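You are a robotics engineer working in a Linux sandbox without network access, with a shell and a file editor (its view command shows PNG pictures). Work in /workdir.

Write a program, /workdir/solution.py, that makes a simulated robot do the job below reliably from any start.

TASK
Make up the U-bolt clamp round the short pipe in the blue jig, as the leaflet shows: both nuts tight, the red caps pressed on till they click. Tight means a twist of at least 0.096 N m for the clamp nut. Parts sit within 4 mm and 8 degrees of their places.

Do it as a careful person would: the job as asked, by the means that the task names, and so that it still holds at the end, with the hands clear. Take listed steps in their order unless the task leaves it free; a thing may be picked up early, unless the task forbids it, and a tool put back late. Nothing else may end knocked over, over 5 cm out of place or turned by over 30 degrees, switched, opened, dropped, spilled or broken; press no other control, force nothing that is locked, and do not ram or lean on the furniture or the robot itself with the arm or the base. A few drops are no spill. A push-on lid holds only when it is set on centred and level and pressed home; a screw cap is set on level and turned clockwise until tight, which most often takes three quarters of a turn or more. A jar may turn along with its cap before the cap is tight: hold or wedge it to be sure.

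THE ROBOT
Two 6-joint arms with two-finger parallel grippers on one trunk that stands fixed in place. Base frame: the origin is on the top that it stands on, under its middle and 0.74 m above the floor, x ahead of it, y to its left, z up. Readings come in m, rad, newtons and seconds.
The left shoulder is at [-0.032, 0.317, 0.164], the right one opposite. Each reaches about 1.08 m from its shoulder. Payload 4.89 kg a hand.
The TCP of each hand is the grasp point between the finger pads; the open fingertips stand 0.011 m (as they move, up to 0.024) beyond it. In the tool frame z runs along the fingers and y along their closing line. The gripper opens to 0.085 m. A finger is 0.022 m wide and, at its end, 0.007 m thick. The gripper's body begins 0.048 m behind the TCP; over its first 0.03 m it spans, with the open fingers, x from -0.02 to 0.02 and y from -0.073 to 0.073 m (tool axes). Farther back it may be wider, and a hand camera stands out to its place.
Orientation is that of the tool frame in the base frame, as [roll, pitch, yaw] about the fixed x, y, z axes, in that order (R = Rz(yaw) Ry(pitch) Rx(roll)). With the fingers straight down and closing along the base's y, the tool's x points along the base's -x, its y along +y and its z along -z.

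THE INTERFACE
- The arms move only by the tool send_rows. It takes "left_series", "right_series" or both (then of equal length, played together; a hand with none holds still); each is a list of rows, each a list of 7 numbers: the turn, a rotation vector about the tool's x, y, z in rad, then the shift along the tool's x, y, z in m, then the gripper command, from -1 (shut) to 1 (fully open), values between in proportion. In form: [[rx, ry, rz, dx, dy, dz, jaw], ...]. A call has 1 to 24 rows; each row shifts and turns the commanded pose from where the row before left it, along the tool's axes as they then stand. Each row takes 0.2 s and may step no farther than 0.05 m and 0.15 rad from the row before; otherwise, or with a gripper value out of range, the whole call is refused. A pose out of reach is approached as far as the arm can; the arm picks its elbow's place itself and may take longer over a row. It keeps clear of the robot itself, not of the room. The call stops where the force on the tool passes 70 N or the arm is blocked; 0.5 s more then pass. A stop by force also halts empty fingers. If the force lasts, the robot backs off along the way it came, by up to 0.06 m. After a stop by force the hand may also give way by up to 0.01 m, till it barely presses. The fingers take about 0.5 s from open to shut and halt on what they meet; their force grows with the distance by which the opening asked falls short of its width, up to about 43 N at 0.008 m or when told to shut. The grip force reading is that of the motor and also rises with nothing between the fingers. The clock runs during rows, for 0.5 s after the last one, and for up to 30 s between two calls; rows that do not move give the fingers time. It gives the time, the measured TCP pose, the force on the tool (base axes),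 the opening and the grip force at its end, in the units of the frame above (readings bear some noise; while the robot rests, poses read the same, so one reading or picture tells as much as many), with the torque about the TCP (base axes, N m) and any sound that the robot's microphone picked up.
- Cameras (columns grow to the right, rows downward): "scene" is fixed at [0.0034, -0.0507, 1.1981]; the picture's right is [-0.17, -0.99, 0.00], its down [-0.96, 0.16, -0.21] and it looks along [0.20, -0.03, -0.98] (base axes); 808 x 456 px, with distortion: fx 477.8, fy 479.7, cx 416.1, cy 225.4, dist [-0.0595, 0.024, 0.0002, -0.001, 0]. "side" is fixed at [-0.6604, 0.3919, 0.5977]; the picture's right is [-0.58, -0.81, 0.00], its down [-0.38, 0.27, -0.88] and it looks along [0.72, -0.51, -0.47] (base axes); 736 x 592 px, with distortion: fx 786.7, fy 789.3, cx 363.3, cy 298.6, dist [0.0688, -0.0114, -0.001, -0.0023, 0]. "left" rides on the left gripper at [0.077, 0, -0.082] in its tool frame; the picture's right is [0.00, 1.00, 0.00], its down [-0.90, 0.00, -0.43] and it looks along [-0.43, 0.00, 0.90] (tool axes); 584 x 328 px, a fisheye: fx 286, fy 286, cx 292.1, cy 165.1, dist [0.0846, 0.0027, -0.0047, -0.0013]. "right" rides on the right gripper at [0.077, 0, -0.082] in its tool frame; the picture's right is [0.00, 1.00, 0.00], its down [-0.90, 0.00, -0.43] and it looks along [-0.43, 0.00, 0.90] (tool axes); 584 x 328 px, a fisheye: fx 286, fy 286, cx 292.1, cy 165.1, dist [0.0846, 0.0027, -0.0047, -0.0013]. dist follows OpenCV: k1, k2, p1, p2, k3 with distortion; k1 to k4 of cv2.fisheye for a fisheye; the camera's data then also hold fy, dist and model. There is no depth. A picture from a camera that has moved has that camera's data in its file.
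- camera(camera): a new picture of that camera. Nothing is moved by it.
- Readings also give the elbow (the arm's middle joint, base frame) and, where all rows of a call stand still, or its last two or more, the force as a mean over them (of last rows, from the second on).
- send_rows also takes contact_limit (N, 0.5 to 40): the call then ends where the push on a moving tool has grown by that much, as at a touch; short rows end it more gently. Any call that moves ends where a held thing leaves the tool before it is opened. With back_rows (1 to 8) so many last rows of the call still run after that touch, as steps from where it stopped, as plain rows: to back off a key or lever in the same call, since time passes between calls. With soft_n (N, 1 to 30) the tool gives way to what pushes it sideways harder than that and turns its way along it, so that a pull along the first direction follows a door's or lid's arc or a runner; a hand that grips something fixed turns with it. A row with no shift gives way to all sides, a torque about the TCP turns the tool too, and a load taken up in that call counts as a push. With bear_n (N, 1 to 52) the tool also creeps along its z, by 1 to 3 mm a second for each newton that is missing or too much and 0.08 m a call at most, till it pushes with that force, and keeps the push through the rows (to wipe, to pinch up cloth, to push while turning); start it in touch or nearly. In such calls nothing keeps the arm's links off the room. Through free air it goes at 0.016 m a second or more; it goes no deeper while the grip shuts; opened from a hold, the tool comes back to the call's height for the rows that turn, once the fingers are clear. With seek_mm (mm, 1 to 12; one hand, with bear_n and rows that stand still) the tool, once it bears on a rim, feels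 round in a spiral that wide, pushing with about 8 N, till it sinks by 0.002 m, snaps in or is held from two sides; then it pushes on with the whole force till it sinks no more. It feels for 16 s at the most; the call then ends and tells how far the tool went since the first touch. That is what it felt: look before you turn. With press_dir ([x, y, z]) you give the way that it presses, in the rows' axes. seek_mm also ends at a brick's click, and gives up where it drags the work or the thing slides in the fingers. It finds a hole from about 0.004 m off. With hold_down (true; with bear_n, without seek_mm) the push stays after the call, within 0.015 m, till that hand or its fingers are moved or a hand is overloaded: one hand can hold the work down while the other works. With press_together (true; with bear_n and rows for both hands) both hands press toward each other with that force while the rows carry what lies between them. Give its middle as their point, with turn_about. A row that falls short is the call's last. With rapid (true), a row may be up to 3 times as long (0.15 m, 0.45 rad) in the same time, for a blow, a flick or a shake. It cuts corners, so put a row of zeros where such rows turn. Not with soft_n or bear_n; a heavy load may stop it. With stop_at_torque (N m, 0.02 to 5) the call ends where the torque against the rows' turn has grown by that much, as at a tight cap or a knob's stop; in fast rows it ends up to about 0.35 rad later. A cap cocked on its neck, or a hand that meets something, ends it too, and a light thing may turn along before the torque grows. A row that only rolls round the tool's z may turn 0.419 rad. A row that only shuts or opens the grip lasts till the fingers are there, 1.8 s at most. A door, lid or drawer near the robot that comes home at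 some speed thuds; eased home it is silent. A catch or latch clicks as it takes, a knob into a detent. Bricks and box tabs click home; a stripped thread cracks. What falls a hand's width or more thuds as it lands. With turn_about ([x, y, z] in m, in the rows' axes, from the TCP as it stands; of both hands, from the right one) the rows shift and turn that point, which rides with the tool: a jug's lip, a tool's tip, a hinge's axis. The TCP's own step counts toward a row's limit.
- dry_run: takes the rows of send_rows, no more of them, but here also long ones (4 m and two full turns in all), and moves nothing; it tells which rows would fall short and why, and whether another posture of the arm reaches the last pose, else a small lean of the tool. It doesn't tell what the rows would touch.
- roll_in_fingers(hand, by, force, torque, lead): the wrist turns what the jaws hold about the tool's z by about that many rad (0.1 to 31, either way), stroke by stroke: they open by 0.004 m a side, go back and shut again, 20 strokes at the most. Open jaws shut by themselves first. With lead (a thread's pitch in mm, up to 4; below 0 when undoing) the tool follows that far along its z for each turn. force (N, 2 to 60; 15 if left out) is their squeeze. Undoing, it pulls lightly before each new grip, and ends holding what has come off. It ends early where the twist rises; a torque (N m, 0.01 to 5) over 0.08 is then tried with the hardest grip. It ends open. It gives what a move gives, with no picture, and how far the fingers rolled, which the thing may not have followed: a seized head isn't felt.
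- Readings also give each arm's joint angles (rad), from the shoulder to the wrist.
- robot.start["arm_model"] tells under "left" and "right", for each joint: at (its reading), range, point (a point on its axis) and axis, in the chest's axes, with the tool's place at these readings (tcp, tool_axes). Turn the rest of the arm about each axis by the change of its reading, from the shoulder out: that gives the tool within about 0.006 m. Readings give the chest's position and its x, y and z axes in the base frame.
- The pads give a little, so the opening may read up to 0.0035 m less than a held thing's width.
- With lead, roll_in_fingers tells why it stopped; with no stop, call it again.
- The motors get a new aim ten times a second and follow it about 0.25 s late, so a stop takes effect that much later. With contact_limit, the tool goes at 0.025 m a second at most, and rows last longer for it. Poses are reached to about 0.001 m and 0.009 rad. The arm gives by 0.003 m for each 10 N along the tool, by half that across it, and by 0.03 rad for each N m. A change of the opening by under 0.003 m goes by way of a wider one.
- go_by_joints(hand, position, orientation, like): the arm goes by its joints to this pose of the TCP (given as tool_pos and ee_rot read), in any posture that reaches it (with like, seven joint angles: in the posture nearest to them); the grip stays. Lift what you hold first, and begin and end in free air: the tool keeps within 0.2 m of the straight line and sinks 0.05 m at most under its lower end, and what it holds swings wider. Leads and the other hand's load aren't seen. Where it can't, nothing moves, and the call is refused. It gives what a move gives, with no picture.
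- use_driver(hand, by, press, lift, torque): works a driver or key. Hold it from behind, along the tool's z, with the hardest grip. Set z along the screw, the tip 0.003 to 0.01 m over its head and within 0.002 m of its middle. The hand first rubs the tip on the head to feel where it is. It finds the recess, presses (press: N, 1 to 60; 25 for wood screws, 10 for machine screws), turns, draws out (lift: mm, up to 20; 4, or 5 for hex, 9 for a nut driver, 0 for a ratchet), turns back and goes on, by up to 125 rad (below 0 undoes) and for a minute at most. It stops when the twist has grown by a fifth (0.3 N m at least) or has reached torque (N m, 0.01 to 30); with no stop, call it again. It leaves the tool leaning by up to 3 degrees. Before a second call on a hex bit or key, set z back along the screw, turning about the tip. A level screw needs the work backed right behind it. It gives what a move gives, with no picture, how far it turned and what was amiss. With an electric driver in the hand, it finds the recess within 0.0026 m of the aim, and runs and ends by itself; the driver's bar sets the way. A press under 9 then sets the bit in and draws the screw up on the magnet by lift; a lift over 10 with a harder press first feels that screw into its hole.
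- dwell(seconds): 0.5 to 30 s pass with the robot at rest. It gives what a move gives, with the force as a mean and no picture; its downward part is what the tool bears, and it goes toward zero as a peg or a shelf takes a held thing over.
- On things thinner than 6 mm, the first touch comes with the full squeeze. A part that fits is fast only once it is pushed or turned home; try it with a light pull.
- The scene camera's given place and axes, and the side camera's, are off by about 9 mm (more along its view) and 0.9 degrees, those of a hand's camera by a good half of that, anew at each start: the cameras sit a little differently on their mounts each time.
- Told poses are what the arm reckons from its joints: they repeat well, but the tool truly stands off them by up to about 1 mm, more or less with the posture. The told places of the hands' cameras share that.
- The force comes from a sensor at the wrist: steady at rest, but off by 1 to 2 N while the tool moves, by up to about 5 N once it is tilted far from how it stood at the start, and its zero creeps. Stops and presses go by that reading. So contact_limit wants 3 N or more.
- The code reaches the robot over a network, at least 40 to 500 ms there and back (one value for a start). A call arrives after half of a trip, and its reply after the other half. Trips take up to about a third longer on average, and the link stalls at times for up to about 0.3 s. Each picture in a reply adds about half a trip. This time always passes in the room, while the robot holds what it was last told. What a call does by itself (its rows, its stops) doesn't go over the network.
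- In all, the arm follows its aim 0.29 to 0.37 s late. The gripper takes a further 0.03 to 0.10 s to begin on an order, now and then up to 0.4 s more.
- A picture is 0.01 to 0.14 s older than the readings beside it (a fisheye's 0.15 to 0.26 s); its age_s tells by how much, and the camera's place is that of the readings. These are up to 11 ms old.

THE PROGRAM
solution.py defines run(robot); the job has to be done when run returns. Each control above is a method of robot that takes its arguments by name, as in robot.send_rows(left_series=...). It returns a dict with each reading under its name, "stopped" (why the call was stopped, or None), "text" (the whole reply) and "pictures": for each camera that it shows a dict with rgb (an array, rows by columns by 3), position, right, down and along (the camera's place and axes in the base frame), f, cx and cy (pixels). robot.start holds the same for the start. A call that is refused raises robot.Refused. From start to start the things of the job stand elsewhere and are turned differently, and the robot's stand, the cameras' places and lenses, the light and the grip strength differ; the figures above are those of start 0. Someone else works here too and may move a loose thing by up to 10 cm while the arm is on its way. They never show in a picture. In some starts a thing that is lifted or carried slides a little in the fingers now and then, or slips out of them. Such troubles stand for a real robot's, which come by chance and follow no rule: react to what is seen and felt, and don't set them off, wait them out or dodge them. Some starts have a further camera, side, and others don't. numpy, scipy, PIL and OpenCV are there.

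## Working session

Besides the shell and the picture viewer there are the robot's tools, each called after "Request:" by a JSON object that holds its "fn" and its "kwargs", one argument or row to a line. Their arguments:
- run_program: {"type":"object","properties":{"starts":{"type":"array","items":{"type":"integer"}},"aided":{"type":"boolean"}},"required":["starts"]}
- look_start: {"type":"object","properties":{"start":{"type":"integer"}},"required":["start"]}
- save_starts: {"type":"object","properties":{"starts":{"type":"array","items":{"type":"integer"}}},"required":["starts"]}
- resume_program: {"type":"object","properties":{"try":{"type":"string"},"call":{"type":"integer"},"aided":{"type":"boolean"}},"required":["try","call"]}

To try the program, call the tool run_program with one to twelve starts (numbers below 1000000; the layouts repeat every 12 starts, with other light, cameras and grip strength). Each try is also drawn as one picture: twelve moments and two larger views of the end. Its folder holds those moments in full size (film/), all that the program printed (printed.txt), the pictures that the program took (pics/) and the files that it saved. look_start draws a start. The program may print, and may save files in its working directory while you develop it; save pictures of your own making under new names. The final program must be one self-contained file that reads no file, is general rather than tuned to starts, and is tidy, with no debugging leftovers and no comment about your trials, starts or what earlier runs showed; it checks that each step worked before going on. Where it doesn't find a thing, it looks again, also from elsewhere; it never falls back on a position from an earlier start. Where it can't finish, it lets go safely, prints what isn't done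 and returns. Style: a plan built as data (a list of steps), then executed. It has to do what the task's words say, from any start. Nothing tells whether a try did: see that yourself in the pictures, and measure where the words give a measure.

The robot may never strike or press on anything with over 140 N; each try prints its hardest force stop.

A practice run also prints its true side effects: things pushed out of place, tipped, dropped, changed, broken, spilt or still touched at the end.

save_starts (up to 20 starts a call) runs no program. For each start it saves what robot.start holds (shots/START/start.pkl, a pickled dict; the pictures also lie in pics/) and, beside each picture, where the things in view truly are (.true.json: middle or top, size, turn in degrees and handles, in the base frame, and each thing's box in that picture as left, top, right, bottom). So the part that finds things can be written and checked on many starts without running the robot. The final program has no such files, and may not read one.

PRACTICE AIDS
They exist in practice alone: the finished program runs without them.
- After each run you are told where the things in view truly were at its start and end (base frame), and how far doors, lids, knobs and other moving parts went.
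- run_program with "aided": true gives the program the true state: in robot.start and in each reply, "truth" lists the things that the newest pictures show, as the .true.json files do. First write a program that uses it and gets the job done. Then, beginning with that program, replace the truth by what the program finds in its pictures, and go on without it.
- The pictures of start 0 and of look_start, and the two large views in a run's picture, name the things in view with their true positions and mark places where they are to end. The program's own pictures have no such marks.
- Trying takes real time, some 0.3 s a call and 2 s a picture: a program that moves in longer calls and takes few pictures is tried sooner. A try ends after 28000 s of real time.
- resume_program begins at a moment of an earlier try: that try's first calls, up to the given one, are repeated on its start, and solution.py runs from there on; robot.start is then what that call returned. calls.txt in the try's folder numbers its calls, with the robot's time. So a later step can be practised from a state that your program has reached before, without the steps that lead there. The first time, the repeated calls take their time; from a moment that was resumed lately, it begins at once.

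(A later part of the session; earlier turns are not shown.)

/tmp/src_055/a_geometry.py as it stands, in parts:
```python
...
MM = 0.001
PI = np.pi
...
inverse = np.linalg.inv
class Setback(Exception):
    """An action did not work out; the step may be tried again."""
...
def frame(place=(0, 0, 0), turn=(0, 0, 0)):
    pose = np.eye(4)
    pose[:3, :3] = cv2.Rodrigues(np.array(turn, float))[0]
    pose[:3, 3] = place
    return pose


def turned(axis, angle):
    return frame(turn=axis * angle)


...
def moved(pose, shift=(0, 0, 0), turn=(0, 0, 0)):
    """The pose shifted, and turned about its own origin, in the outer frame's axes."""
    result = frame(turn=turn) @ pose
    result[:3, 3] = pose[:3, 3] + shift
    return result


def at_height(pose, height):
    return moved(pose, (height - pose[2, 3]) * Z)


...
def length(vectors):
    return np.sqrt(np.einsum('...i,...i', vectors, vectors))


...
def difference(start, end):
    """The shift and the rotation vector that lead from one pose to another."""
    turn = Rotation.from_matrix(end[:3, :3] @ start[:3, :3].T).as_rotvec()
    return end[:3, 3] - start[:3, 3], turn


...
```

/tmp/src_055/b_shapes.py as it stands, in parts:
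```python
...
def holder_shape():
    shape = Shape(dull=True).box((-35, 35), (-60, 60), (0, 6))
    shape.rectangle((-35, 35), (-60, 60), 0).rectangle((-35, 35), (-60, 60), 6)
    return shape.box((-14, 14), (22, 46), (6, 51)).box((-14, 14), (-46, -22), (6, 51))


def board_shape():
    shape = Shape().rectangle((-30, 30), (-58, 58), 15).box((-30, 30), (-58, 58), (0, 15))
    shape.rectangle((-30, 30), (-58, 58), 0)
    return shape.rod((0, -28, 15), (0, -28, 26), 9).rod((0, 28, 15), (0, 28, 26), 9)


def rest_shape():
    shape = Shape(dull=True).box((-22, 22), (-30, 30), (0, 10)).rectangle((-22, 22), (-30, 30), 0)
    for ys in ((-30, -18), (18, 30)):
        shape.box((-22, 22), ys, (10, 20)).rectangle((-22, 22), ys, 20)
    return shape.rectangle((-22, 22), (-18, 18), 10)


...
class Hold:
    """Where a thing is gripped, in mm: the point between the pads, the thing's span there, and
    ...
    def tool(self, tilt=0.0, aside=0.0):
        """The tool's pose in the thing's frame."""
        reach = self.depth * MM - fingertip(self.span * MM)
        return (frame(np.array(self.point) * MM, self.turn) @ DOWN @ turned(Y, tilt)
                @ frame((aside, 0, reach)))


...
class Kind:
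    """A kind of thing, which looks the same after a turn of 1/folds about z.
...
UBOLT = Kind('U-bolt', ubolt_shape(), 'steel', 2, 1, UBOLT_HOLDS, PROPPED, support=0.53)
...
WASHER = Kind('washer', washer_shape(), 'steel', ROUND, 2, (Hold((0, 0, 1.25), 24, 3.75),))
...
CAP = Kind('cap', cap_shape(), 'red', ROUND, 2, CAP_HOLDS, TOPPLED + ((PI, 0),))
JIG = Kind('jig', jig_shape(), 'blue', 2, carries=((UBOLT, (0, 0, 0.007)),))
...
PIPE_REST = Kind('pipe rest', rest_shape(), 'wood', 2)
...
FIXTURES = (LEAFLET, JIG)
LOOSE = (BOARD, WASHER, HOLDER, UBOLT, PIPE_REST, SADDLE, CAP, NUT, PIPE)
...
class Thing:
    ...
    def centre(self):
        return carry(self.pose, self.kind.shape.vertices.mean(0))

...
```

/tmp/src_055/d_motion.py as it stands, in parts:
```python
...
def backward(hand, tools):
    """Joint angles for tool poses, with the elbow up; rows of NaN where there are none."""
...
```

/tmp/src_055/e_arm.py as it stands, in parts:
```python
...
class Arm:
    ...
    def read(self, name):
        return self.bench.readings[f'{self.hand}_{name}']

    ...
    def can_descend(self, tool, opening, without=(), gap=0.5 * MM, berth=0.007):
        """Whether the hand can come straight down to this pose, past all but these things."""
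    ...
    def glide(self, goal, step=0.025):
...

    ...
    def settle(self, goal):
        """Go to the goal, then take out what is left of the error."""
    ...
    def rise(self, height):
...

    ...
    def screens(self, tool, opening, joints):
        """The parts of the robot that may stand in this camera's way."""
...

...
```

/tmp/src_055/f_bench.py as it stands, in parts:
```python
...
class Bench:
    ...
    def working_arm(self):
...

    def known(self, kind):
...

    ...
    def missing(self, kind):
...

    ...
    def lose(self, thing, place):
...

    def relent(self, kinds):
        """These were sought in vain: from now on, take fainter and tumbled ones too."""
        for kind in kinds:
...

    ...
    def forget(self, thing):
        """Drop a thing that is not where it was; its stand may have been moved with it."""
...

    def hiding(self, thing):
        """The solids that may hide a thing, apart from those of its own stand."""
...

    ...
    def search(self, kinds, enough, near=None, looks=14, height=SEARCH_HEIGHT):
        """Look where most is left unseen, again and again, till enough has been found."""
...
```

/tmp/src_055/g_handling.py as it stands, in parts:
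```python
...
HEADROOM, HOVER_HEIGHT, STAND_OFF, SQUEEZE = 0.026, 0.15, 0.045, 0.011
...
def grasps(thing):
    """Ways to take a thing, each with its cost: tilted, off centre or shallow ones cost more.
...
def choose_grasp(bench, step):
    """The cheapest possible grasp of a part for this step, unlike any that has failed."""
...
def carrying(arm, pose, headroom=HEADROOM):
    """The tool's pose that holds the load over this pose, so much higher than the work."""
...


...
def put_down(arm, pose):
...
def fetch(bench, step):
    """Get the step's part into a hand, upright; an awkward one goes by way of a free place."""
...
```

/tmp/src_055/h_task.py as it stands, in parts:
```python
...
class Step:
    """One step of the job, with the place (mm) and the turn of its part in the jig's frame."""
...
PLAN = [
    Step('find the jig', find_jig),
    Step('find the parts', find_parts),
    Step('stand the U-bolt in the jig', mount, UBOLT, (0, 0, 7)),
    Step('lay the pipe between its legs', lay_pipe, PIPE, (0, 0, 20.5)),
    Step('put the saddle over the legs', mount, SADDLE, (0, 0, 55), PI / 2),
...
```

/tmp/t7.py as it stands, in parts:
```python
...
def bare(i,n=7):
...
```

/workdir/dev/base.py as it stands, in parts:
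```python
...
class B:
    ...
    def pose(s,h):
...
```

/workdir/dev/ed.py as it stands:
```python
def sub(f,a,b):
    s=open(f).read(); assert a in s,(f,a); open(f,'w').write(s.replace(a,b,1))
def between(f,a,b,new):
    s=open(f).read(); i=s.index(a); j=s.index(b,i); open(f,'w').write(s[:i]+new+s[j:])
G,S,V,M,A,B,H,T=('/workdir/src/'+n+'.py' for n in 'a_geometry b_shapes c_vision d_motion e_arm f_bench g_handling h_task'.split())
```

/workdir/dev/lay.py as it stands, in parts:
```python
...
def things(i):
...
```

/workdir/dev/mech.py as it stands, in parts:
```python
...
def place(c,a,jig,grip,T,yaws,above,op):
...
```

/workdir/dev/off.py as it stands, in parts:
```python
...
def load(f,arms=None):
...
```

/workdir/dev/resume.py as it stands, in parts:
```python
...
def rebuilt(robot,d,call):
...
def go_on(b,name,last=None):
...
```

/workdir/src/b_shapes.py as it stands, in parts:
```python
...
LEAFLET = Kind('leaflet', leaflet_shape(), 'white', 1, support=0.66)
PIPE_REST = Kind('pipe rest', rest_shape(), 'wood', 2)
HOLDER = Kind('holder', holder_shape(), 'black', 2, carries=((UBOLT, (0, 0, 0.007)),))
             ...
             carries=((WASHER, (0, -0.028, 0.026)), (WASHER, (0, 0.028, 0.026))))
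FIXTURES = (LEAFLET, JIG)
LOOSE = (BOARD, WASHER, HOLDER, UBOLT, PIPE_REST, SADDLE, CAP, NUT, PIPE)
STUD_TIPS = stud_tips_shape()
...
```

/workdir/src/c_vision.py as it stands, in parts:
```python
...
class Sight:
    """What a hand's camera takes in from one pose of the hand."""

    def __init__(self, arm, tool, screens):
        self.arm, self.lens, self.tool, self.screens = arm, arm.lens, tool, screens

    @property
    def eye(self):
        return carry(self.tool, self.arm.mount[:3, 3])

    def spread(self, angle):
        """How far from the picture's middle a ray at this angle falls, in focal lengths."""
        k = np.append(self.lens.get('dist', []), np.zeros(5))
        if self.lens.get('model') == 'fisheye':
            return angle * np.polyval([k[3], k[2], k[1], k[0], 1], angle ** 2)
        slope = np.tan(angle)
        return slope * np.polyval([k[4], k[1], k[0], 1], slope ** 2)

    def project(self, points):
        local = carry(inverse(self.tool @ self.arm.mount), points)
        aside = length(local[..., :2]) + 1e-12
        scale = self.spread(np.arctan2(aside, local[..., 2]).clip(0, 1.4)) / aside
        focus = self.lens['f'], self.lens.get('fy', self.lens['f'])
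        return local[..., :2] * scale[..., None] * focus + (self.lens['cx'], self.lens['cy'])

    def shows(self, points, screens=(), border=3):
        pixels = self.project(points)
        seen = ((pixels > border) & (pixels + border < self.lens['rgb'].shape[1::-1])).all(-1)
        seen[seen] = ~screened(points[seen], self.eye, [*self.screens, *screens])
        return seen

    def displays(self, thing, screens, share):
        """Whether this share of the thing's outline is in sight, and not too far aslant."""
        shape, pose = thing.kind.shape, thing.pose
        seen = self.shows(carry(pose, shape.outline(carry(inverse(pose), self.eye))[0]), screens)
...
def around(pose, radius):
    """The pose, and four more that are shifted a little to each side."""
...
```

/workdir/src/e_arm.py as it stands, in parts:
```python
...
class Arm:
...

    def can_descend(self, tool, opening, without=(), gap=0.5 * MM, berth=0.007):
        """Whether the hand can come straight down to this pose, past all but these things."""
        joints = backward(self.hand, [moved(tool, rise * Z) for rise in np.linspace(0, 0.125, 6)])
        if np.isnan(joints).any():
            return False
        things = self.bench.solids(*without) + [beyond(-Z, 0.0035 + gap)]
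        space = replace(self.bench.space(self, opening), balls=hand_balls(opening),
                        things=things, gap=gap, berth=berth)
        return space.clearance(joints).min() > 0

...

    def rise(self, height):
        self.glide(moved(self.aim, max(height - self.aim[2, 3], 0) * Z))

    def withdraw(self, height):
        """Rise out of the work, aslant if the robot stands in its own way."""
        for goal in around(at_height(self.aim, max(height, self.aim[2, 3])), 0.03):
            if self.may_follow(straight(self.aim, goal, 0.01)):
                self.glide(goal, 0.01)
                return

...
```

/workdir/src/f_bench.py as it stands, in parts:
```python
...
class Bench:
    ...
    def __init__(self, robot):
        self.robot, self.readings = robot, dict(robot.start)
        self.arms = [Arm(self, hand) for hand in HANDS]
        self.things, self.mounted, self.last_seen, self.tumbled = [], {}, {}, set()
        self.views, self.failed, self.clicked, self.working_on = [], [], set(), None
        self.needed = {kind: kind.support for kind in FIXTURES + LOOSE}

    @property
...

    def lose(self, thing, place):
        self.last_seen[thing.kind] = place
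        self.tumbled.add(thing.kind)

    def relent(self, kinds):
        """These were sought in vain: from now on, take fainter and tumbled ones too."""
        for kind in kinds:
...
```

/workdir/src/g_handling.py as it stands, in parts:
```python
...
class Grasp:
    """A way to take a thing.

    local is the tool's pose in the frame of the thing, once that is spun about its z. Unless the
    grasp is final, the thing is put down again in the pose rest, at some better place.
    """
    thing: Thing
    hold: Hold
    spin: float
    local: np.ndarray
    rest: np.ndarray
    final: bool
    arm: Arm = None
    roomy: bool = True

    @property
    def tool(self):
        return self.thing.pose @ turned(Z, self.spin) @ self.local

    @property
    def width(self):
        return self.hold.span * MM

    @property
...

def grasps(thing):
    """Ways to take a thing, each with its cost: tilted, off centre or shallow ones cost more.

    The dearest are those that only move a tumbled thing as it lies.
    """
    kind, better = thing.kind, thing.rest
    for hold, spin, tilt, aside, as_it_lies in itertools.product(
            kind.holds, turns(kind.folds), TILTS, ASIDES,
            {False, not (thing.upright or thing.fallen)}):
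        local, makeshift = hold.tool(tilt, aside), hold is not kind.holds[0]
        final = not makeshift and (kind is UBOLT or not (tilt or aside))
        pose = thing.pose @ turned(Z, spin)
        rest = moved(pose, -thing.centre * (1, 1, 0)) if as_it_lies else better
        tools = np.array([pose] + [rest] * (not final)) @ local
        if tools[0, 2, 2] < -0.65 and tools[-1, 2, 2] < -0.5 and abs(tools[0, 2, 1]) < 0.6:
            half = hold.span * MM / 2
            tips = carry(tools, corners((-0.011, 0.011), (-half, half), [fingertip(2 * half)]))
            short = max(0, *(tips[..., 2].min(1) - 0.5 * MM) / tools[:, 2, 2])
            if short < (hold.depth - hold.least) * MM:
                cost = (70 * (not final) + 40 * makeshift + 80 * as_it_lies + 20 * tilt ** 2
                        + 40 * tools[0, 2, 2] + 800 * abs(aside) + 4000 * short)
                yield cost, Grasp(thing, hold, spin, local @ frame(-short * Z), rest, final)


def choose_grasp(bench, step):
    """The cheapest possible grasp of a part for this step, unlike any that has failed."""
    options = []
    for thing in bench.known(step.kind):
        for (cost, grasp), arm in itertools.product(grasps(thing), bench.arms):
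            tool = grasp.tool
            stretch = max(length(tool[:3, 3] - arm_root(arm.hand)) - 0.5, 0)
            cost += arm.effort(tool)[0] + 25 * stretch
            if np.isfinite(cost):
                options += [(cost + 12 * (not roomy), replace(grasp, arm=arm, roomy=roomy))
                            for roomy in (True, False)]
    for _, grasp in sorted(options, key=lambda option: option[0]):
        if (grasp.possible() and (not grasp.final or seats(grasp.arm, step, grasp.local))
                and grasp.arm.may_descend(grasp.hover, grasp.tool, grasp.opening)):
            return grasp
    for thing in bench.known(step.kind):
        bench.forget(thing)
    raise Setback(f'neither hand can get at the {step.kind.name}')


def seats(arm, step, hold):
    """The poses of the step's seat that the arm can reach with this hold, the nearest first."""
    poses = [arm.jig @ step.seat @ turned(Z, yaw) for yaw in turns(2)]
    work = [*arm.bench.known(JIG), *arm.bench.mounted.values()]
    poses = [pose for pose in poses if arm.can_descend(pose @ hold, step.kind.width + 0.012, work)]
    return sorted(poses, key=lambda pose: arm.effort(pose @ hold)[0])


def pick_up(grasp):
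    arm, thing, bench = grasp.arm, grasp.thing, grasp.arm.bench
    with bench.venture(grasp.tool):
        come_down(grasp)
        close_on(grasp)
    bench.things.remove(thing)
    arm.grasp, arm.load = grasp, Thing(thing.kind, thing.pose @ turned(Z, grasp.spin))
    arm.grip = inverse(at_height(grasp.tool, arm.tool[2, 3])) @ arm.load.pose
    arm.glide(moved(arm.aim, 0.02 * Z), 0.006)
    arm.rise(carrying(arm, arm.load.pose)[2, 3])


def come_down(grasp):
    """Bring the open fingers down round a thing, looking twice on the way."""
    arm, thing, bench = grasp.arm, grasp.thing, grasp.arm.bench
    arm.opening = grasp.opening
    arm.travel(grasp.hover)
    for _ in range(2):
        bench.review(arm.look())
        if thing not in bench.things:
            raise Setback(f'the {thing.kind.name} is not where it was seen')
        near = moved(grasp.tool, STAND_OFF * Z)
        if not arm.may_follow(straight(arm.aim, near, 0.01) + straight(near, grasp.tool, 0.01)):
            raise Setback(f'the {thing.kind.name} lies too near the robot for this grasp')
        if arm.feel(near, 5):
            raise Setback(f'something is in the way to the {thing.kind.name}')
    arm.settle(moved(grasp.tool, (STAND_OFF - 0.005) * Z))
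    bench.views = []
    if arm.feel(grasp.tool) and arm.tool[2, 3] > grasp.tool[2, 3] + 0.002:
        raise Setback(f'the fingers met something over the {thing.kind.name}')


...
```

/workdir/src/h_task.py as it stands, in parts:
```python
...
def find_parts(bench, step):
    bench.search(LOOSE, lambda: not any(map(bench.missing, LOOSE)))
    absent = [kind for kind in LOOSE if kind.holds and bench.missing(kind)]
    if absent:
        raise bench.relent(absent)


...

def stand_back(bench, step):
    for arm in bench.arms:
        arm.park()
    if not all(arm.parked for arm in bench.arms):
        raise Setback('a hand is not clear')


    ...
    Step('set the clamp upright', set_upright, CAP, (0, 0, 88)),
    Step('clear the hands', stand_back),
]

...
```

```bash
cd /workdir && cat > /tmp/e.py <<'E'
exec(open('dev/ed.py').read())
sub(H,'''    grasp is final, the thing is put down again in the pose rest, at some better place.
''','''    grasp is final, the thing is put down again in the pose rest, at some better place. The hand
    comes straight down, or aslant along its fingers to get in under something.
''')
sub(H,'''    roomy: bool = True
''','''    roomy: bool = True
    aslant: bool = False
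''')
between(H,'''    @property
    def hover(self):''','''def grasps(thing)''','''    @property
    def way_up(self):
        return self.tool[:3, 2] / self.tool[2, 2] if self.aslant else Z

    @property
    def hover(self):
        return self.raised(max(HOVER_HEIGHT - self.tool[2, 3], STAND_OFF + 0.03))

    def raised(self, rise):
        return moved(self.tool, rise * self.way_up)

    def possible(self):
        arm, near = self.arm, self.raised(STAND_OFF)
        margins = (0.003, 0.018) if self.roomy else ()
        if not arm.can_descend(self.tool, self.opening, [self.thing], *margins, up=self.way_up):
            return False
        sight = Sight(arm, near, arm.screens(near, self.opening, backward(arm.hand, near)[0]))
        return sight.displays(self.thing, arm.bench.hiding(self.thing), 0.7)


''')
sub(H,'''                options += [(cost + 12 * (not roomy), replace(grasp, arm=arm, roomy=roomy))
                            for roomy in (True, False)]
''','''                slants = {False, tool[2, 2] > -0.99 and thing.centre[2] < 0.025}
                options += [(cost + 12 * (not roomy) + 30 * aslant,
                             replace(grasp, arm=arm, roomy=roomy, aslant=aslant))
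                            for roomy in (True, False) for aslant in slants]
''')
sub(H,'''    arm.glide(moved(arm.aim, 0.02 * Z), 0.006)
    arm.rise(carrying(arm, arm.load.pose)[2, 3])
''','''    arm.glide(moved(arm.aim, 0.02 * grasp.way_up), 0.006)
    arm.rise(carrying(arm, arm.load.pose)[2, 3], grasp.way_up)
''')
sub(H,"        near = moved(grasp.tool, STAND_OFF * Z)\n","        near = grasp.raised(STAND_OFF)\n")
sub(H,"arm.settle(moved(grasp.tool, (STAND_OFF - 0.005) * Z))","arm.settle(grasp.raised(STAND_OFF - 0.005))")
sub(A,'''berth=0.007):
        """Whether the hand can come straight down to this pose, past all but these things."""
        joints = backward(self.hand, [moved(tool, rise * Z) for rise in np.linspace(0, 0.125, 6)])
''','''berth=0.007, up=Z):
        """Whether the hand can come down to this pose in a line, past all but these things."""
        joints = backward(self.hand, [moved(tool, rise * up) for rise in np.linspace(0, 0.125, 9)])
''')
sub(A,'''    def rise(self, height):
        self.glide(moved(self.aim, max(height - self.aim[2, 3], 0) * Z))
''','''    def rise(self, height, up=Z):
        self.glide(moved(self.aim, max(height - self.aim[2, 3], 0) * up))
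''')
sub(A,'''        for goal in around(at_height(self.aim, max(height, self.aim[2, 3])), 0.03):
''','''        rise = max(height - self.aim[2, 3], 0)
        drawn_back = self.aim @ frame(rise / self.aim[2, 2] * Z)
        for goal in around(moved(self.aim, rise * Z), 0.03) + [drawn_back]:
''')
E
python /tmp/e.py; OMP_NUM_THREADS=1 python dev/mc.py 194 530 556 151; cat > /tmp/t9.py <<'E'
__name__='x'; exec(open('/tmp/t7.py').read())
b=bare(1); st=[s for s in PLAN if s.kind is CAP][0]
t=Thing(CAP,frame((.074,.031,0))); b.things.append(t); g=choose_grasp(b,st); print(g.arm.hand,g.tool,g.roomy,g.aslant)
E
OMP_NUM_THREADS=1 python /tmp/t9.py
```

```text
194 11 cap [ 0.076 -0.015] 63 ok left [-0.6 -0.  -0.8] True 15s
530 5 nut [ 0.098 -0.017] 179 FAIL 15s
556 5 nut [ 0.108 -0.026] -147 FAIL 16s
151 8 saddle [0.005 0.321] 154 FAIL 5s
right [[ 0.8    0.5   -0.331  0.081]
 [ 0.462 -0.866 -0.191  0.035]
 [-0.383  0.    -0.924  0.027]
 [ 0.     0.     0.     1.   ]] False True
```

```bash
cd /workdir && cat > /tmp/t8.py <<'E'
import glob,pickle,numpy as np,re
from collections import defaultdict
N={'holder':'black holder','pipe rest':'pipe rest','washer board':'washer board'}; E=defaultdict(list); S={}; miss=[]
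for d in sorted(glob.glob('/workdir/runs/05[0146]*')+glob.glob('/workdir/runs/03[678]*')):
    P=[pickle.load(open(f,'rb')) for f in sorted(glob.glob(d+'/v*insert*.pkl')+glob.glob(d+'/v*come_down*.pkl'))]
    T={t['name']:t for p in P for t in p['truth'] or []}
    if P and not any(n=='pipe rest' for n,_ in P[0]['things']): miss.append(d[-11:])
    for p in P:
        for n,Q in p['things']:
            if N.get(n) in T:
                t=T[N[n]]; S[n]=t.get('size'); E[n].append((np.hypot(*(Q[:2,3]-t['centre'][:2]))*1000,abs((np.degrees(np.arctan2(Q[1,0],Q[0,0]))-t['yaw'])%180-90),d[-11:]))
for n in E:
    A=np.array([e[:2] for e in E[n]]); print(n,S[n],len(A),np.percentile(A,[50,95,100],axis=0).round(1).tolist(),{e[2] for e in E[n] if e[0]>10 or e[1]>10})
print(miss)
E
python /tmp/t8.py
```

```text
washer board [0.116, 0.06, 0.03] 1057 [[0.8, 0.2], [1.9, 0.8], [2.7, 1.3]] set()
pipe rest [0.06, 0.044, 0.02] 1057 [[1.4, 0.2], [2.2, 0.7], [6.4, 1.0]] set()
holder [0.12, 0.07, 0.051] 1057 [[1.2, 0.2], [2.4, 0.5], [4.3, 1.0]] set()
[]
```

```bash
cd /workdir && cat > /tmp/e.py <<'E'
exec(open('dev/ed.py').read())
between(S,"PIPE_REST = Kind(","FIXTURES =",'''PIPE_REST = Kind('pipe rest', rest_shape(), 'wood', 2, 1, (Hold((0, 0, 12), 60, 6),))
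HOLDER = Kind('holder', holder_shape(), 'black', 2, 1, (Hold((0, 34, 40), 28, 8, PI / 2 * Z),),
              carries=((UBOLT, (0, 0, 0.007)),))
BOARD = Kind('washer board', board_shape(), 'grey', 2, 1, (Hold((0, 0, 9), 60, 5, PI / 2 * Z),),
             carries=((WASHER, (0, -0.028, 0.026)), (WASHER, (0, 0.028, 0.026))))
''')
sub(S,"LOOSE = (BOARD,","STANDS = (PIPE_REST, HOLDER, BOARD)\nLOOSE = (BOARD,")
sub(B,'''        self.needed = {kind: kind.support for kind in FIXTURES + LOOSE}
''','''        self.needed, self.homes = {kind: kind.support for kind in FIXTURES + LOOSE}, {}
''')
sub(B,'''    def lose(self, thing, place):
''','''    def lose(self, thing, place):
        """A thing has fallen near this place; note where the stands were before that."""
        for stand in self.things:
            if stand.kind in STANDS:
                self.homes.setdefault(stand.kind, stand.pose)
''')
sub(H,"    work = [*arm.bench.known(JIG), *arm.bench.mounted.values()]\n","    work = [*arm.bench.known(JIG), *arm.bench.known(step.kind), *arm.bench.mounted.values()]\n")
sub(T,"if kind.holds and bench.missing(kind)]","if kind not in STANDS and bench.missing(kind)]")
sub(T,'''def stand_back(''','''def put_back(bench, step):
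    """If a falling part has knocked this stand aside, set it where it was."""
    kind, home = step.kind, bench.homes.get(step.kind)
    for _ in range(3):
        if home is None or stands_at(bench, kind, home):
            return
        shift, turn = difference(np.eye(4), inverse(bench.working_arm.jig) @ home)
        arm = fetch(bench, replace(step, place=shift / MM, yaw=turn[2]))
        put_down(arm, home @ turned(Z, PI * (arm.load.pose[:3, 0] @ home[:3, 0] < 0)))
    raise Setback(f'the {kind.name} does not stay in its place')


def stands_at(bench, kind, pose):
    """Look afresh whether the stand of this kind has about this pose."""
    if bench.working_arm.load:
        return False
    for stand in bench.known(kind):
        bench.forget(stand)
    if not bench.search(STANDS, lambda: bench.known(kind), pose[:3, 3]):
        raise bench.relent([kind])
    off = inverse(pose) @ bench.known(kind)[0].pose
    return length(off[:2, 3]) < 0.03 and abs(off[1, 0]) < 0.3


def stand_back(''')
sub(T,'''    Step('clear the hands', stand_back),
''','''    Step('leave the pipe rest in its place', put_back, PIPE_REST),
    Step('leave the holder in its place', put_back, HOLDER),
    Step('leave the washer board in its place', put_back, BOARD),
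    Step('clear the hands', stand_back),
''')
E
python /tmp/e.py; grep -n -A8 "^def difference" src/a_geometry.py; grep -n "STEP clear" runs/056_start207/log.txt runs/054_start79/log.txt
cat > dev/case.py <<'E'
def run(robot):
    d={'207':'056_start207','79':'054_start79'}[os.getcwd().split('start')[-1]]
    b=rebuilt(robot,d,999)
    b.things=[t for t in b.things if t.kind in STANDS+FIXTURES]
    true={t.kind:t.pose for t in b.things if t.kind in STANDS}
    b.homes={k:moved(p,(0.03,0.03*np.sign(p[1,3]),0),0.5*Z) for k,p in true.items()}
    go_on(b,'leave the pipe rest in its place','leave the washer board in its place')
    print([(t.kind.name,t.pose[:2,3]) for t in b.things])
    b.homes=true
    for n in ('holder','pipe rest','washer board'): go_on(b,*[f'leave the {n} in its place']*2)
    go_on(b,'clear the hands')
E
python build.py harness resume
```

```text
71:def difference(start, end):
72-    """The shift and the rotation vector that lead from one pose to another."""
73-    turn = Rotation.from_matrix(end[:3, :3] @ start[:3, :3].T).as_rotvec()
74-    return end[:3, 3] - start[:3, 3], turn
75-
76-
77-def straight(start, end, step=0.03, twist=0.14):
78-    """Evenly spaced poses along a straight line, without the first."""
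79-    shift, turn = difference(start, end)
runs/056_start207/log.txt:611:STEP clear the hands #437
runs/054_start79/log.txt:767:STEP clear the hands #602
2103 lines
```

Request:
{"fn": "resume_program", "kwargs": {
  "try": "056_start207",
  "call": 437,
  "aided": true
}}

```text
start 207: the program crashed; ended at 1200 s after 86 calls; force stops 0; side effects: uc board is still touched; picture: runs/059_start207/film.png
truly, at the start (base frame, m): u-bolt middle [0.229, 0.18, 0.051], turned -90.0 degrees; short pipe middle [0.054, 0.249, 0.021], turned -18.0 degrees; saddle middle [0.31, 0.031, 0.008], turned 48.0 degrees; clamp washer middle [0.168, -0.142, 0.027], turned -97.0 degrees; clamp washer middle [0.161, -0.197, 0.027], turned -97.0 degrees; clamp nut middle [0.179, -0.309, 0.005], turned 119.0 degrees; red thread cap middle [0.167, 0.123, 0.008], turned -132.0 degrees; clamp nut middle [-0.023, -0.097, 0.005], turned 99.0 degrees; red thread cap middle [0.322, -0.163, 0.008], turned 36.0 degrees; leaflet middle [0.471, 0.029, 0.133], turned -87.0 degrees; black holder middle [0.23, 0.18, 0.026], turned -90.0 degrees
truly, at the end (base frame, m): u-bolt middle [0.19, -0.029, 0.051], turned -90.0 degrees; short pipe middle [0.19, -0.03, 0.042], turned -89.0 degrees; saddle middle [0.19, -0.029, 0.063], turned 90.0 degrees; clamp washer middle [0.19, -0.001, 0.072], turned 14.0 degrees; clamp washer middle [0.19, -0.057, 0.074], turned -97.0 degrees; clamp nut middle [0.191, -0.057, 0.081], turned -148.0 degrees; red thread cap middle [0.191, -0.056, 0.095], turned -174.0 degrees; clamp nut middle [0.191, -0.001, 0.079], turned 30.0 degrees; red thread cap middle [0.191, 0.0, 0.094], turned 17.0 degrees; washer board middle [0.164,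 -0.17, 0.137], turned -97.0 degrees; leaflet middle [0.471, 0.029, 0.133], turned -87.0 degrees; black holder middle [0.267, 0.2, 0.026], turned -61.0 degrees
Traceback (most recent call last):
  File "<string>", line 7, in run
  File "solution.py", line 2101, in go_on
    if not carry_out(b,s): print('FAILED',s.name); return False
           ~~~~~~~~~^^^^^
  File "solution.py", line 2072, in carry_out
    log('STEP',step.name,f'#{Dev.n}'); return _carry(b,step)
                                              ~~~~~~^^^^^^^^
  File "solution.py", line 2004, in carry_out
    step.action(bench, step)
    ~~~~~~~~~~~^^^^^^^^^^^^^
  File "solution.py", line 1934, in put_back
    put_down(arm, home @ turned(Z, PI * (arm.load.pose[:3, 0] @ home[:3, 0] < 0)))
    ~~~~~~~~^^^^^^^^^^^^^^^^^^^^^^^^^^^^^^^^^^^^^^^^^^^^^^^^^^^^^^^^^^^^^^^^^^^^^^
  File "solution.py", line 1685, in put_down
    arm.travel(carrying(arm, pose))
    ~~~~~~~~~~^^^^^^^^^^^^^^^^^^^^^
  File "solution.py", line 1178, in travel
    self.follow(backward(self.hand, tool)[0])
    ~~~~~~~~~~~^^^^^^^^^^^^^^^^^^^^^^^^^^^^^^
  File "solution.py", line 1163, in follow
    for way in self.ways_to(goal):
               ~~~~~~~~~~~~^^^^^^
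  File "solution.py", line 1157, in ways_to
    route = replace(space, berth=berth).route(self.joints, goal, rounds)
  File "solution.py", line 945, in route
    if self.passable(start, goal, least):
       ~~~~~~~~~~~~~^^^^^^^^^^^^^^^^^^^^
  File "solution.py", line 938, in passable
    count = int(np.abs((end - start) * JOINT_COST).sum() / 0.025) + 2
            ~~~^^^^^^^^^^^^^^^^^^^^^^^^^^^^^^^^^^^^^^^^^^^^^^^^^^
ValueError: cannot convert float NaN to integer
```

```bash
cd /workdir && wc -l src/*.py && cat src/d_motion.py
```

```text
  120 src/a_geometry.py
  345 src/b_shapes.py
  297 src/c_vision.py
  238 src/d_motion.py
  206 src/e_arm.py
  230 src/f_bench.py
  276 src/g_handling.py
  306 src/h_task.py
 2018 total


# ---------------------------------------------------------------- the arms

HANDS = {'right': -1, 'left': 1}
DOWN = turned(X, PI)
JOINT_LOW = np.array([-1.5, -1.6, 0.2, -1.1, 0.5, -2.98])
JOINT_HIGH = np.array([2.45, 1.9, 2.75, 4.7, 2.64, 2.98])
JOINT_COST = np.array([1, 1, 0.8, 0.5, 0.5, 0.25])
PARKED = {'left': np.array([1.58, 0.0, 0.4, 0.4, PI / 2, 0.5]),
          'right': np.array([2.3, 0.0, 0.4, 0.4, PI / 2, 0.5])}
UPPER_ARM, FOREARM, WRIST_SIDE, WRIST_LINK, HAND_LENGTH = 0.425, 0.392, 0.134, 0.1, 0.242
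LEAST_BEND, FULLY_OPEN = 0.4, 0.085
RANDOM = np.random.default_rng(0)

# Capsules of an arm: foot, shoulder, upper arm, elbow, forearm and three wrist links.
LINK_RADII = np.array([0.082, 0.066, 0.058, 0.06, 0.042, 0.042, 0.042, 0.042])
LINK_BALLS = [0, 4, 9, 4, 12, 6, 5, 5]
# How far the wrist's housings stand out of their capsules.
HOUSINGS = np.array([0, 0, 0, 0, 0, 0.025, 0.012, 0.012])
# Capsules of the camera mast between the arms: start, end, radius.
MAST = np.array([[0, 0, 0, 0, 0, 0.035, 0.052],
                 [0, 0, 0.1, -0.1, 0, 0.5, 0.02],
                 [-0.07, 0.012, 0.1, 0.064, 0.012, 0.1, 0.018],
                 [-0.07, -0.012, 0.1, 0.064, -0.012, 0.1, 0.018],
                 [-0.1, 0, 0.5, -0.2, 0, 0.9, 0.035],
                 [-0.24, 0, 0.9, -0.1, 0, 0.9, 0.08]])
FEET = np.array([[0, 0, 0], [0.06, -0.42, 0], [0.06, 0.42, 0]])


def arm_root(hand):
    return np.array([0.06, 0.42 * HANDS[hand], 0.164])


def arm_axes(hand, swing):
    """The level directions along the arm's plane and across it."""
    cos, sin, side = np.cos(swing), np.sin(swing), HANDS[hand]
    return cos * X - side * sin * Y, -sin * X - side * cos * Y


def forward(hand, joints):
    """Tool poses, and the starts and ends of the links' capsules, for rows of joint angles."""
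    swing, lift, bend, nod, lean, roll = np.atleast_2d(joints).T[..., None]
    out, across = arm_axes(hand, swing)
    root = arm_root(hand) + 0 * out
    upper = UPPER_ARM * (np.sin(lift) * out + np.cos(lift) * Z)
    elbow = root + 0.007 * across + upper
    wrist = elbow + FOREARM * (np.sin(lift + bend) * out + np.cos(lift + bend) * Z)
    knuckle = wrist + (WRIST_SIDE - 0.007) * across
    pitch = lift + bend - nod
    link = np.cos(pitch) * out - np.sin(pitch) * Z
    head = knuckle + WRIST_LINK * link
    z = np.cos(lean) * across - np.sin(lean) * (np.sin(pitch) * out + np.cos(pitch) * Z)
    x = HANDS[hand] * np.sin(roll) * np.cross(z, link) - np.cos(roll) * link
    tools = np.tile(np.eye(4), (len(out), 1, 1))
    tools[:, :3] = np.stack([x, np.cross(z, x), z, head + HAND_LENGTH * z], -1)
    starts = [root - 0.16 * Z, root, root + 0.138 * across, elbow, elbow,
              wrist - 0.02 * across, knuckle - 0.015 * link, head - 0.02 * z]
    ends = [root - 0.07 * Z, root + 0.158 * across, root + 0.138 * across + upper,
            elbow + 0.145 * across, wrist, knuckle, head + 0.01 * link, head + 0.1 * z]
    return tools, np.stack(starts, 1), np.stack(ends, 1)


def backward(hand, tools):
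    """Joint angles for tool poses, with the elbow up; rows of NaN where there are none."""
    tools = np.reshape(tools, (-1, 4, 4))
    x, z = tools[:, :3, 0], tools[:, :3, 2]
    head = tools[:, :3, 3] - HAND_LENGTH * z - arm_root(hand)
    with np.errstate(invalid='ignore'):
        swing = (np.arctan2(-HANDS[hand] * head[:, 1], head[:, 0])
                 - np.arcsin(WRIST_SIDE / length(head[:, :2])))
        out, across = arm_axes(hand, swing[:, None])
        lean = np.arccos((z * across).sum(1))
        pitch = np.arctan2(-(z * out).sum(1), -z[:, 2])
        link = np.cos(pitch)[:, None] * out - np.sin(pitch)[:, None] * Z
        knuckle = head - WRIST_LINK * link
        far, high = (knuckle * out).sum(1), knuckle[:, 2]
        bend = np.arccos((far ** 2 + high ** 2 - UPPER_ARM ** 2 - FOREARM ** 2)
                         / (2 * UPPER_ARM * FOREARM))
    lift = np.arctan2(far, high) - np.arctan2(FOREARM * np.sin(bend),
                                              UPPER_ARM + FOREARM * np.cos(bend))
    roll = np.arctan2(HANDS[hand] * (x * np.cross(z, link)).sum(1), -(x * link).sum(1))
    joints = np.stack([swing, lift, bend, lift + bend - pitch, lean, roll], 1)
    joints[~((joints > JOINT_LOW) & (joints < JOINT_HIGH)).all(1)] = np.nan
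    return joints


def fingertip(opening):
    """How far the fingertips stand beyond the TCP; they swing on parallel links."""
    return np.sqrt(0.057 ** 2 - (opening / 2 - 0.0063) ** 2) - 0.033


def hand_balls(opening):
    """Balls (x, y, z, radius) in the tool's frame that cover the gripper and its camera."""
    half, tip = opening / 2, fingertip(opening)
    balls = [(0, 0, -0.11, 0.04), (0.05, 0, -0.11, 0.016), (0.083, 0, -0.094, 0.024)]
    for side in (-1, 1):
        balls += [(x, side * (half + 0.0035), tip - back, 0.0045)
                  for x in (-0.0075, 0, 0.0075) for back in (0.0045, 0.012)]
        for x in (-0.005, 0.005):
            balls += [(x, side * (half + 0.007), tip - 0.024, 0.008),
                      (x, side * (half + 0.012), tip - 0.04, 0.013),
                      (2.4 * x, side * (half + 0.017), tip - 0.046, 0.009),
                      (x, side * (0.5 * half + 0.033), tip - 0.06, 0.016),
                      (x, side * (0.25 * half + 0.047), -0.07, 0.017)]
        balls.append((0, side * 0.02, -0.076, 0.028))
    return np.array(balls)


def fingers_shape(opening):
    """The fingers as they stand in the hand camera's way."""
    half, tip = opening / 2 / MM, fingertip(opening) / MM
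    shape = Shape()
    for s in (-1, 1):
        shape.solid(np.vstack([corners((-12, 12), (s * half, s * (half + 9)), [tip + 1]),
                               corners((-12, 12), (s * half, s * (half + 20)), [tip - 38])]))
        shape.solid(np.vstack([corners((-20, 20), (s * half, s * (half + 32)), [tip - 37]),
                               corners((-20, 20), (s * 8, s * 75), [-70])]))
    return shape


def arm_capsules(hand, joints):
    _, starts, ends = forward(hand, joints)
    return np.column_stack([starts[0], ends[0], LINK_RADII])


def capsule_solids(capsules):
    shape = Shape()
    for capsule in capsules / MM:
        shape.rod(capsule[:3], capsule[3:6], 0.92 * capsule[6], 8)
    return shape.solids


@dataclass
class Space:
    """What an arm keeps clear of: things by the gap, the robot and the room by the berth."""
    hand: str
    balls: np.ndarray
    capsules: np.ndarray
    room: list
    things: list
    gap: float
    berth: float

    def margins(self, joints):
        """The room to spare at each row of joint angles, from each obstacle."""
        tools, starts, ends = forward(self.hand, joints)
        link = np.repeat(np.arange(8), LINK_BALLS)
        share = np.concatenate([np.linspace(0, 1, count) for count in LINK_BALLS])[:, None]
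        in_hand = carry(tools, self.balls[:, :3])
        points = np.hstack([starts[:, link] * (1 - share) + ends[:, link] * share, in_hand])
        radii = np.concatenate([LINK_RADII[link], self.balls[:, 3]])[:, None]
        housings = np.append(HOUSINGS[link], 0 * self.balls[:, 3])[:, None]
        wrist = sum(LINK_BALLS[:5])
        others = segment_distance(points, self.capsules[:, :3], self.capsules[:, 3:6])
        own = segment_distance(points[:, wrist:], starts[:, :3], ends[:, :3])
        spare = [others - self.capsules[:, 6] - radii - self.berth,
                 own - LINK_RADII[:3] - radii[wrist:] - 0.017,
                 solid_distances(points, self.room) - radii - housings - self.berth,
                 solid_distances(points[:, wrist:], self.things) - radii[wrist:] - self.gap]
        return np.hstack([part.min(1) for part in spare])

    def clearance(self, joints):
        """The least margin at each row of joint angles; below zero where the arm cannot be."""
        joints = np.atleast_2d(joints)
        result = np.full(len(joints), -1.0)
        rows = np.flatnonzero(~np.isnan(joints).any(1))
        for first in range(0, len(rows), 200):
            result[rows[first:first + 200]] = self.margins(joints[rows[first:first + 200]]).min(1)
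        return result

    def clearance_at(self, tools):
        return self.clearance(backward(self.hand, tools))

    def passable(self, start, end, least):
        count = int(np.abs((end - start) * JOINT_COST).sum() / 0.025) + 2
        way = np.linspace(start, end, count)
        return all((self.margins(part) >= least).all() for part in (way[::8], way))

    def route(self, start, goal, rounds):
        """Joint angles to pass through, from two trees grown from both ends till they meet."""
        least = np.minimum(0, self.margins([start, goal]).min(0) - MM)
        if self.passable(start, goal, least):
            return [start, goal]
        trees = [[start]], [[goal]]
        for via in self.vias(start, goal, rounds):
            joined = []
            for tree in trees:
                nearest = sorted(tree, key=lambda way: length((way[-1] - via) * JOINT_COST))
                way = next((w for w in nearest[:3] if self.passable(w[-1], via, least)), None)
                if way:
                    tree.append(way + [via])
                    joined.append(way)
            if len(joined) == 2:
                return self.shortened(joined[0] + [via] + joined[1][::-1], least)
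        return None

    def vias(self, start, goal, rounds):
        """Clear postures to go by: first the two ends raised or swung round, then random ones."""
        ends = np.array([start, goal])
        plain = [backward(self.hand, moved(tool, rise * Z))[0]
                 for rise in (0.03, 0.06, 0.15) for tool in forward(self.hand, ends)[0]]
        plain += [np.append(swing, end[1:]) for end in ends for swing in np.arange(0, 1.3, 0.3)]
        spread = np.linspace(0.3, 1.2, rounds)[:, None]
        drawn = RANDOM.uniform(ends.min(0) - spread, ends.max(0) + spread)
        drawn[:, 2] = np.maximum(drawn[:, 2], LEAST_BEND)
        drawn[:, 3], drawn[:, 4] = drawn[:, 1] + drawn[:, 2], PI / 2
        drawn[:, 3:5] += RANDOM.normal(0, 0.1 * spread, (rounds, 2))
        for vias in np.array(plain), np.clip(drawn, JOINT_LOW, JOINT_HIGH):
            yield from sorted(vias[self.clearance(vias) > 0],
                              key=lambda via: length((via - ends) * JOINT_COST).sum())

    def shortened(self, way, least):
        for skip in range(len(way) - 1, 1, -1):
            if self.passable(way[0], way[skip], least):
                return way[:1] + self.shortened(way[skip:], least)
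        return way[:1] + self.shortened(way[1:], least) if len(way) > 1 else way


def poses_along(hand, way):
    """Tool poses, one for each row, that take the arm through these joint angles."""
    poses = []
    for start, end in zip(way, way[1:]):
        fine = forward(hand, np.linspace(start, end, 21))[0]
        steps = np.array([difference(a, b) for a, b in zip(fine, fine[1:])])
        count = int((20 * length(steps) / [0.04, 0.135]).max()) + 1
        poses += list(forward(hand, np.linspace(start, end, count + 1)[1:])[0])
        poses.append(poses[-1])
    return poses


def rows_between(start, poses, opening):
    jaw = float(np.clip(2 * opening / FULLY_OPEN - 1, -1, 1))
    rows = []
    for before, after in zip([start] + poses, poses):
        shift, turn = difference(np.eye(4), inverse(before) @ after)
        rows.append([*turn.tolist(), *shift.tolist(), jaw])
    return rows
```

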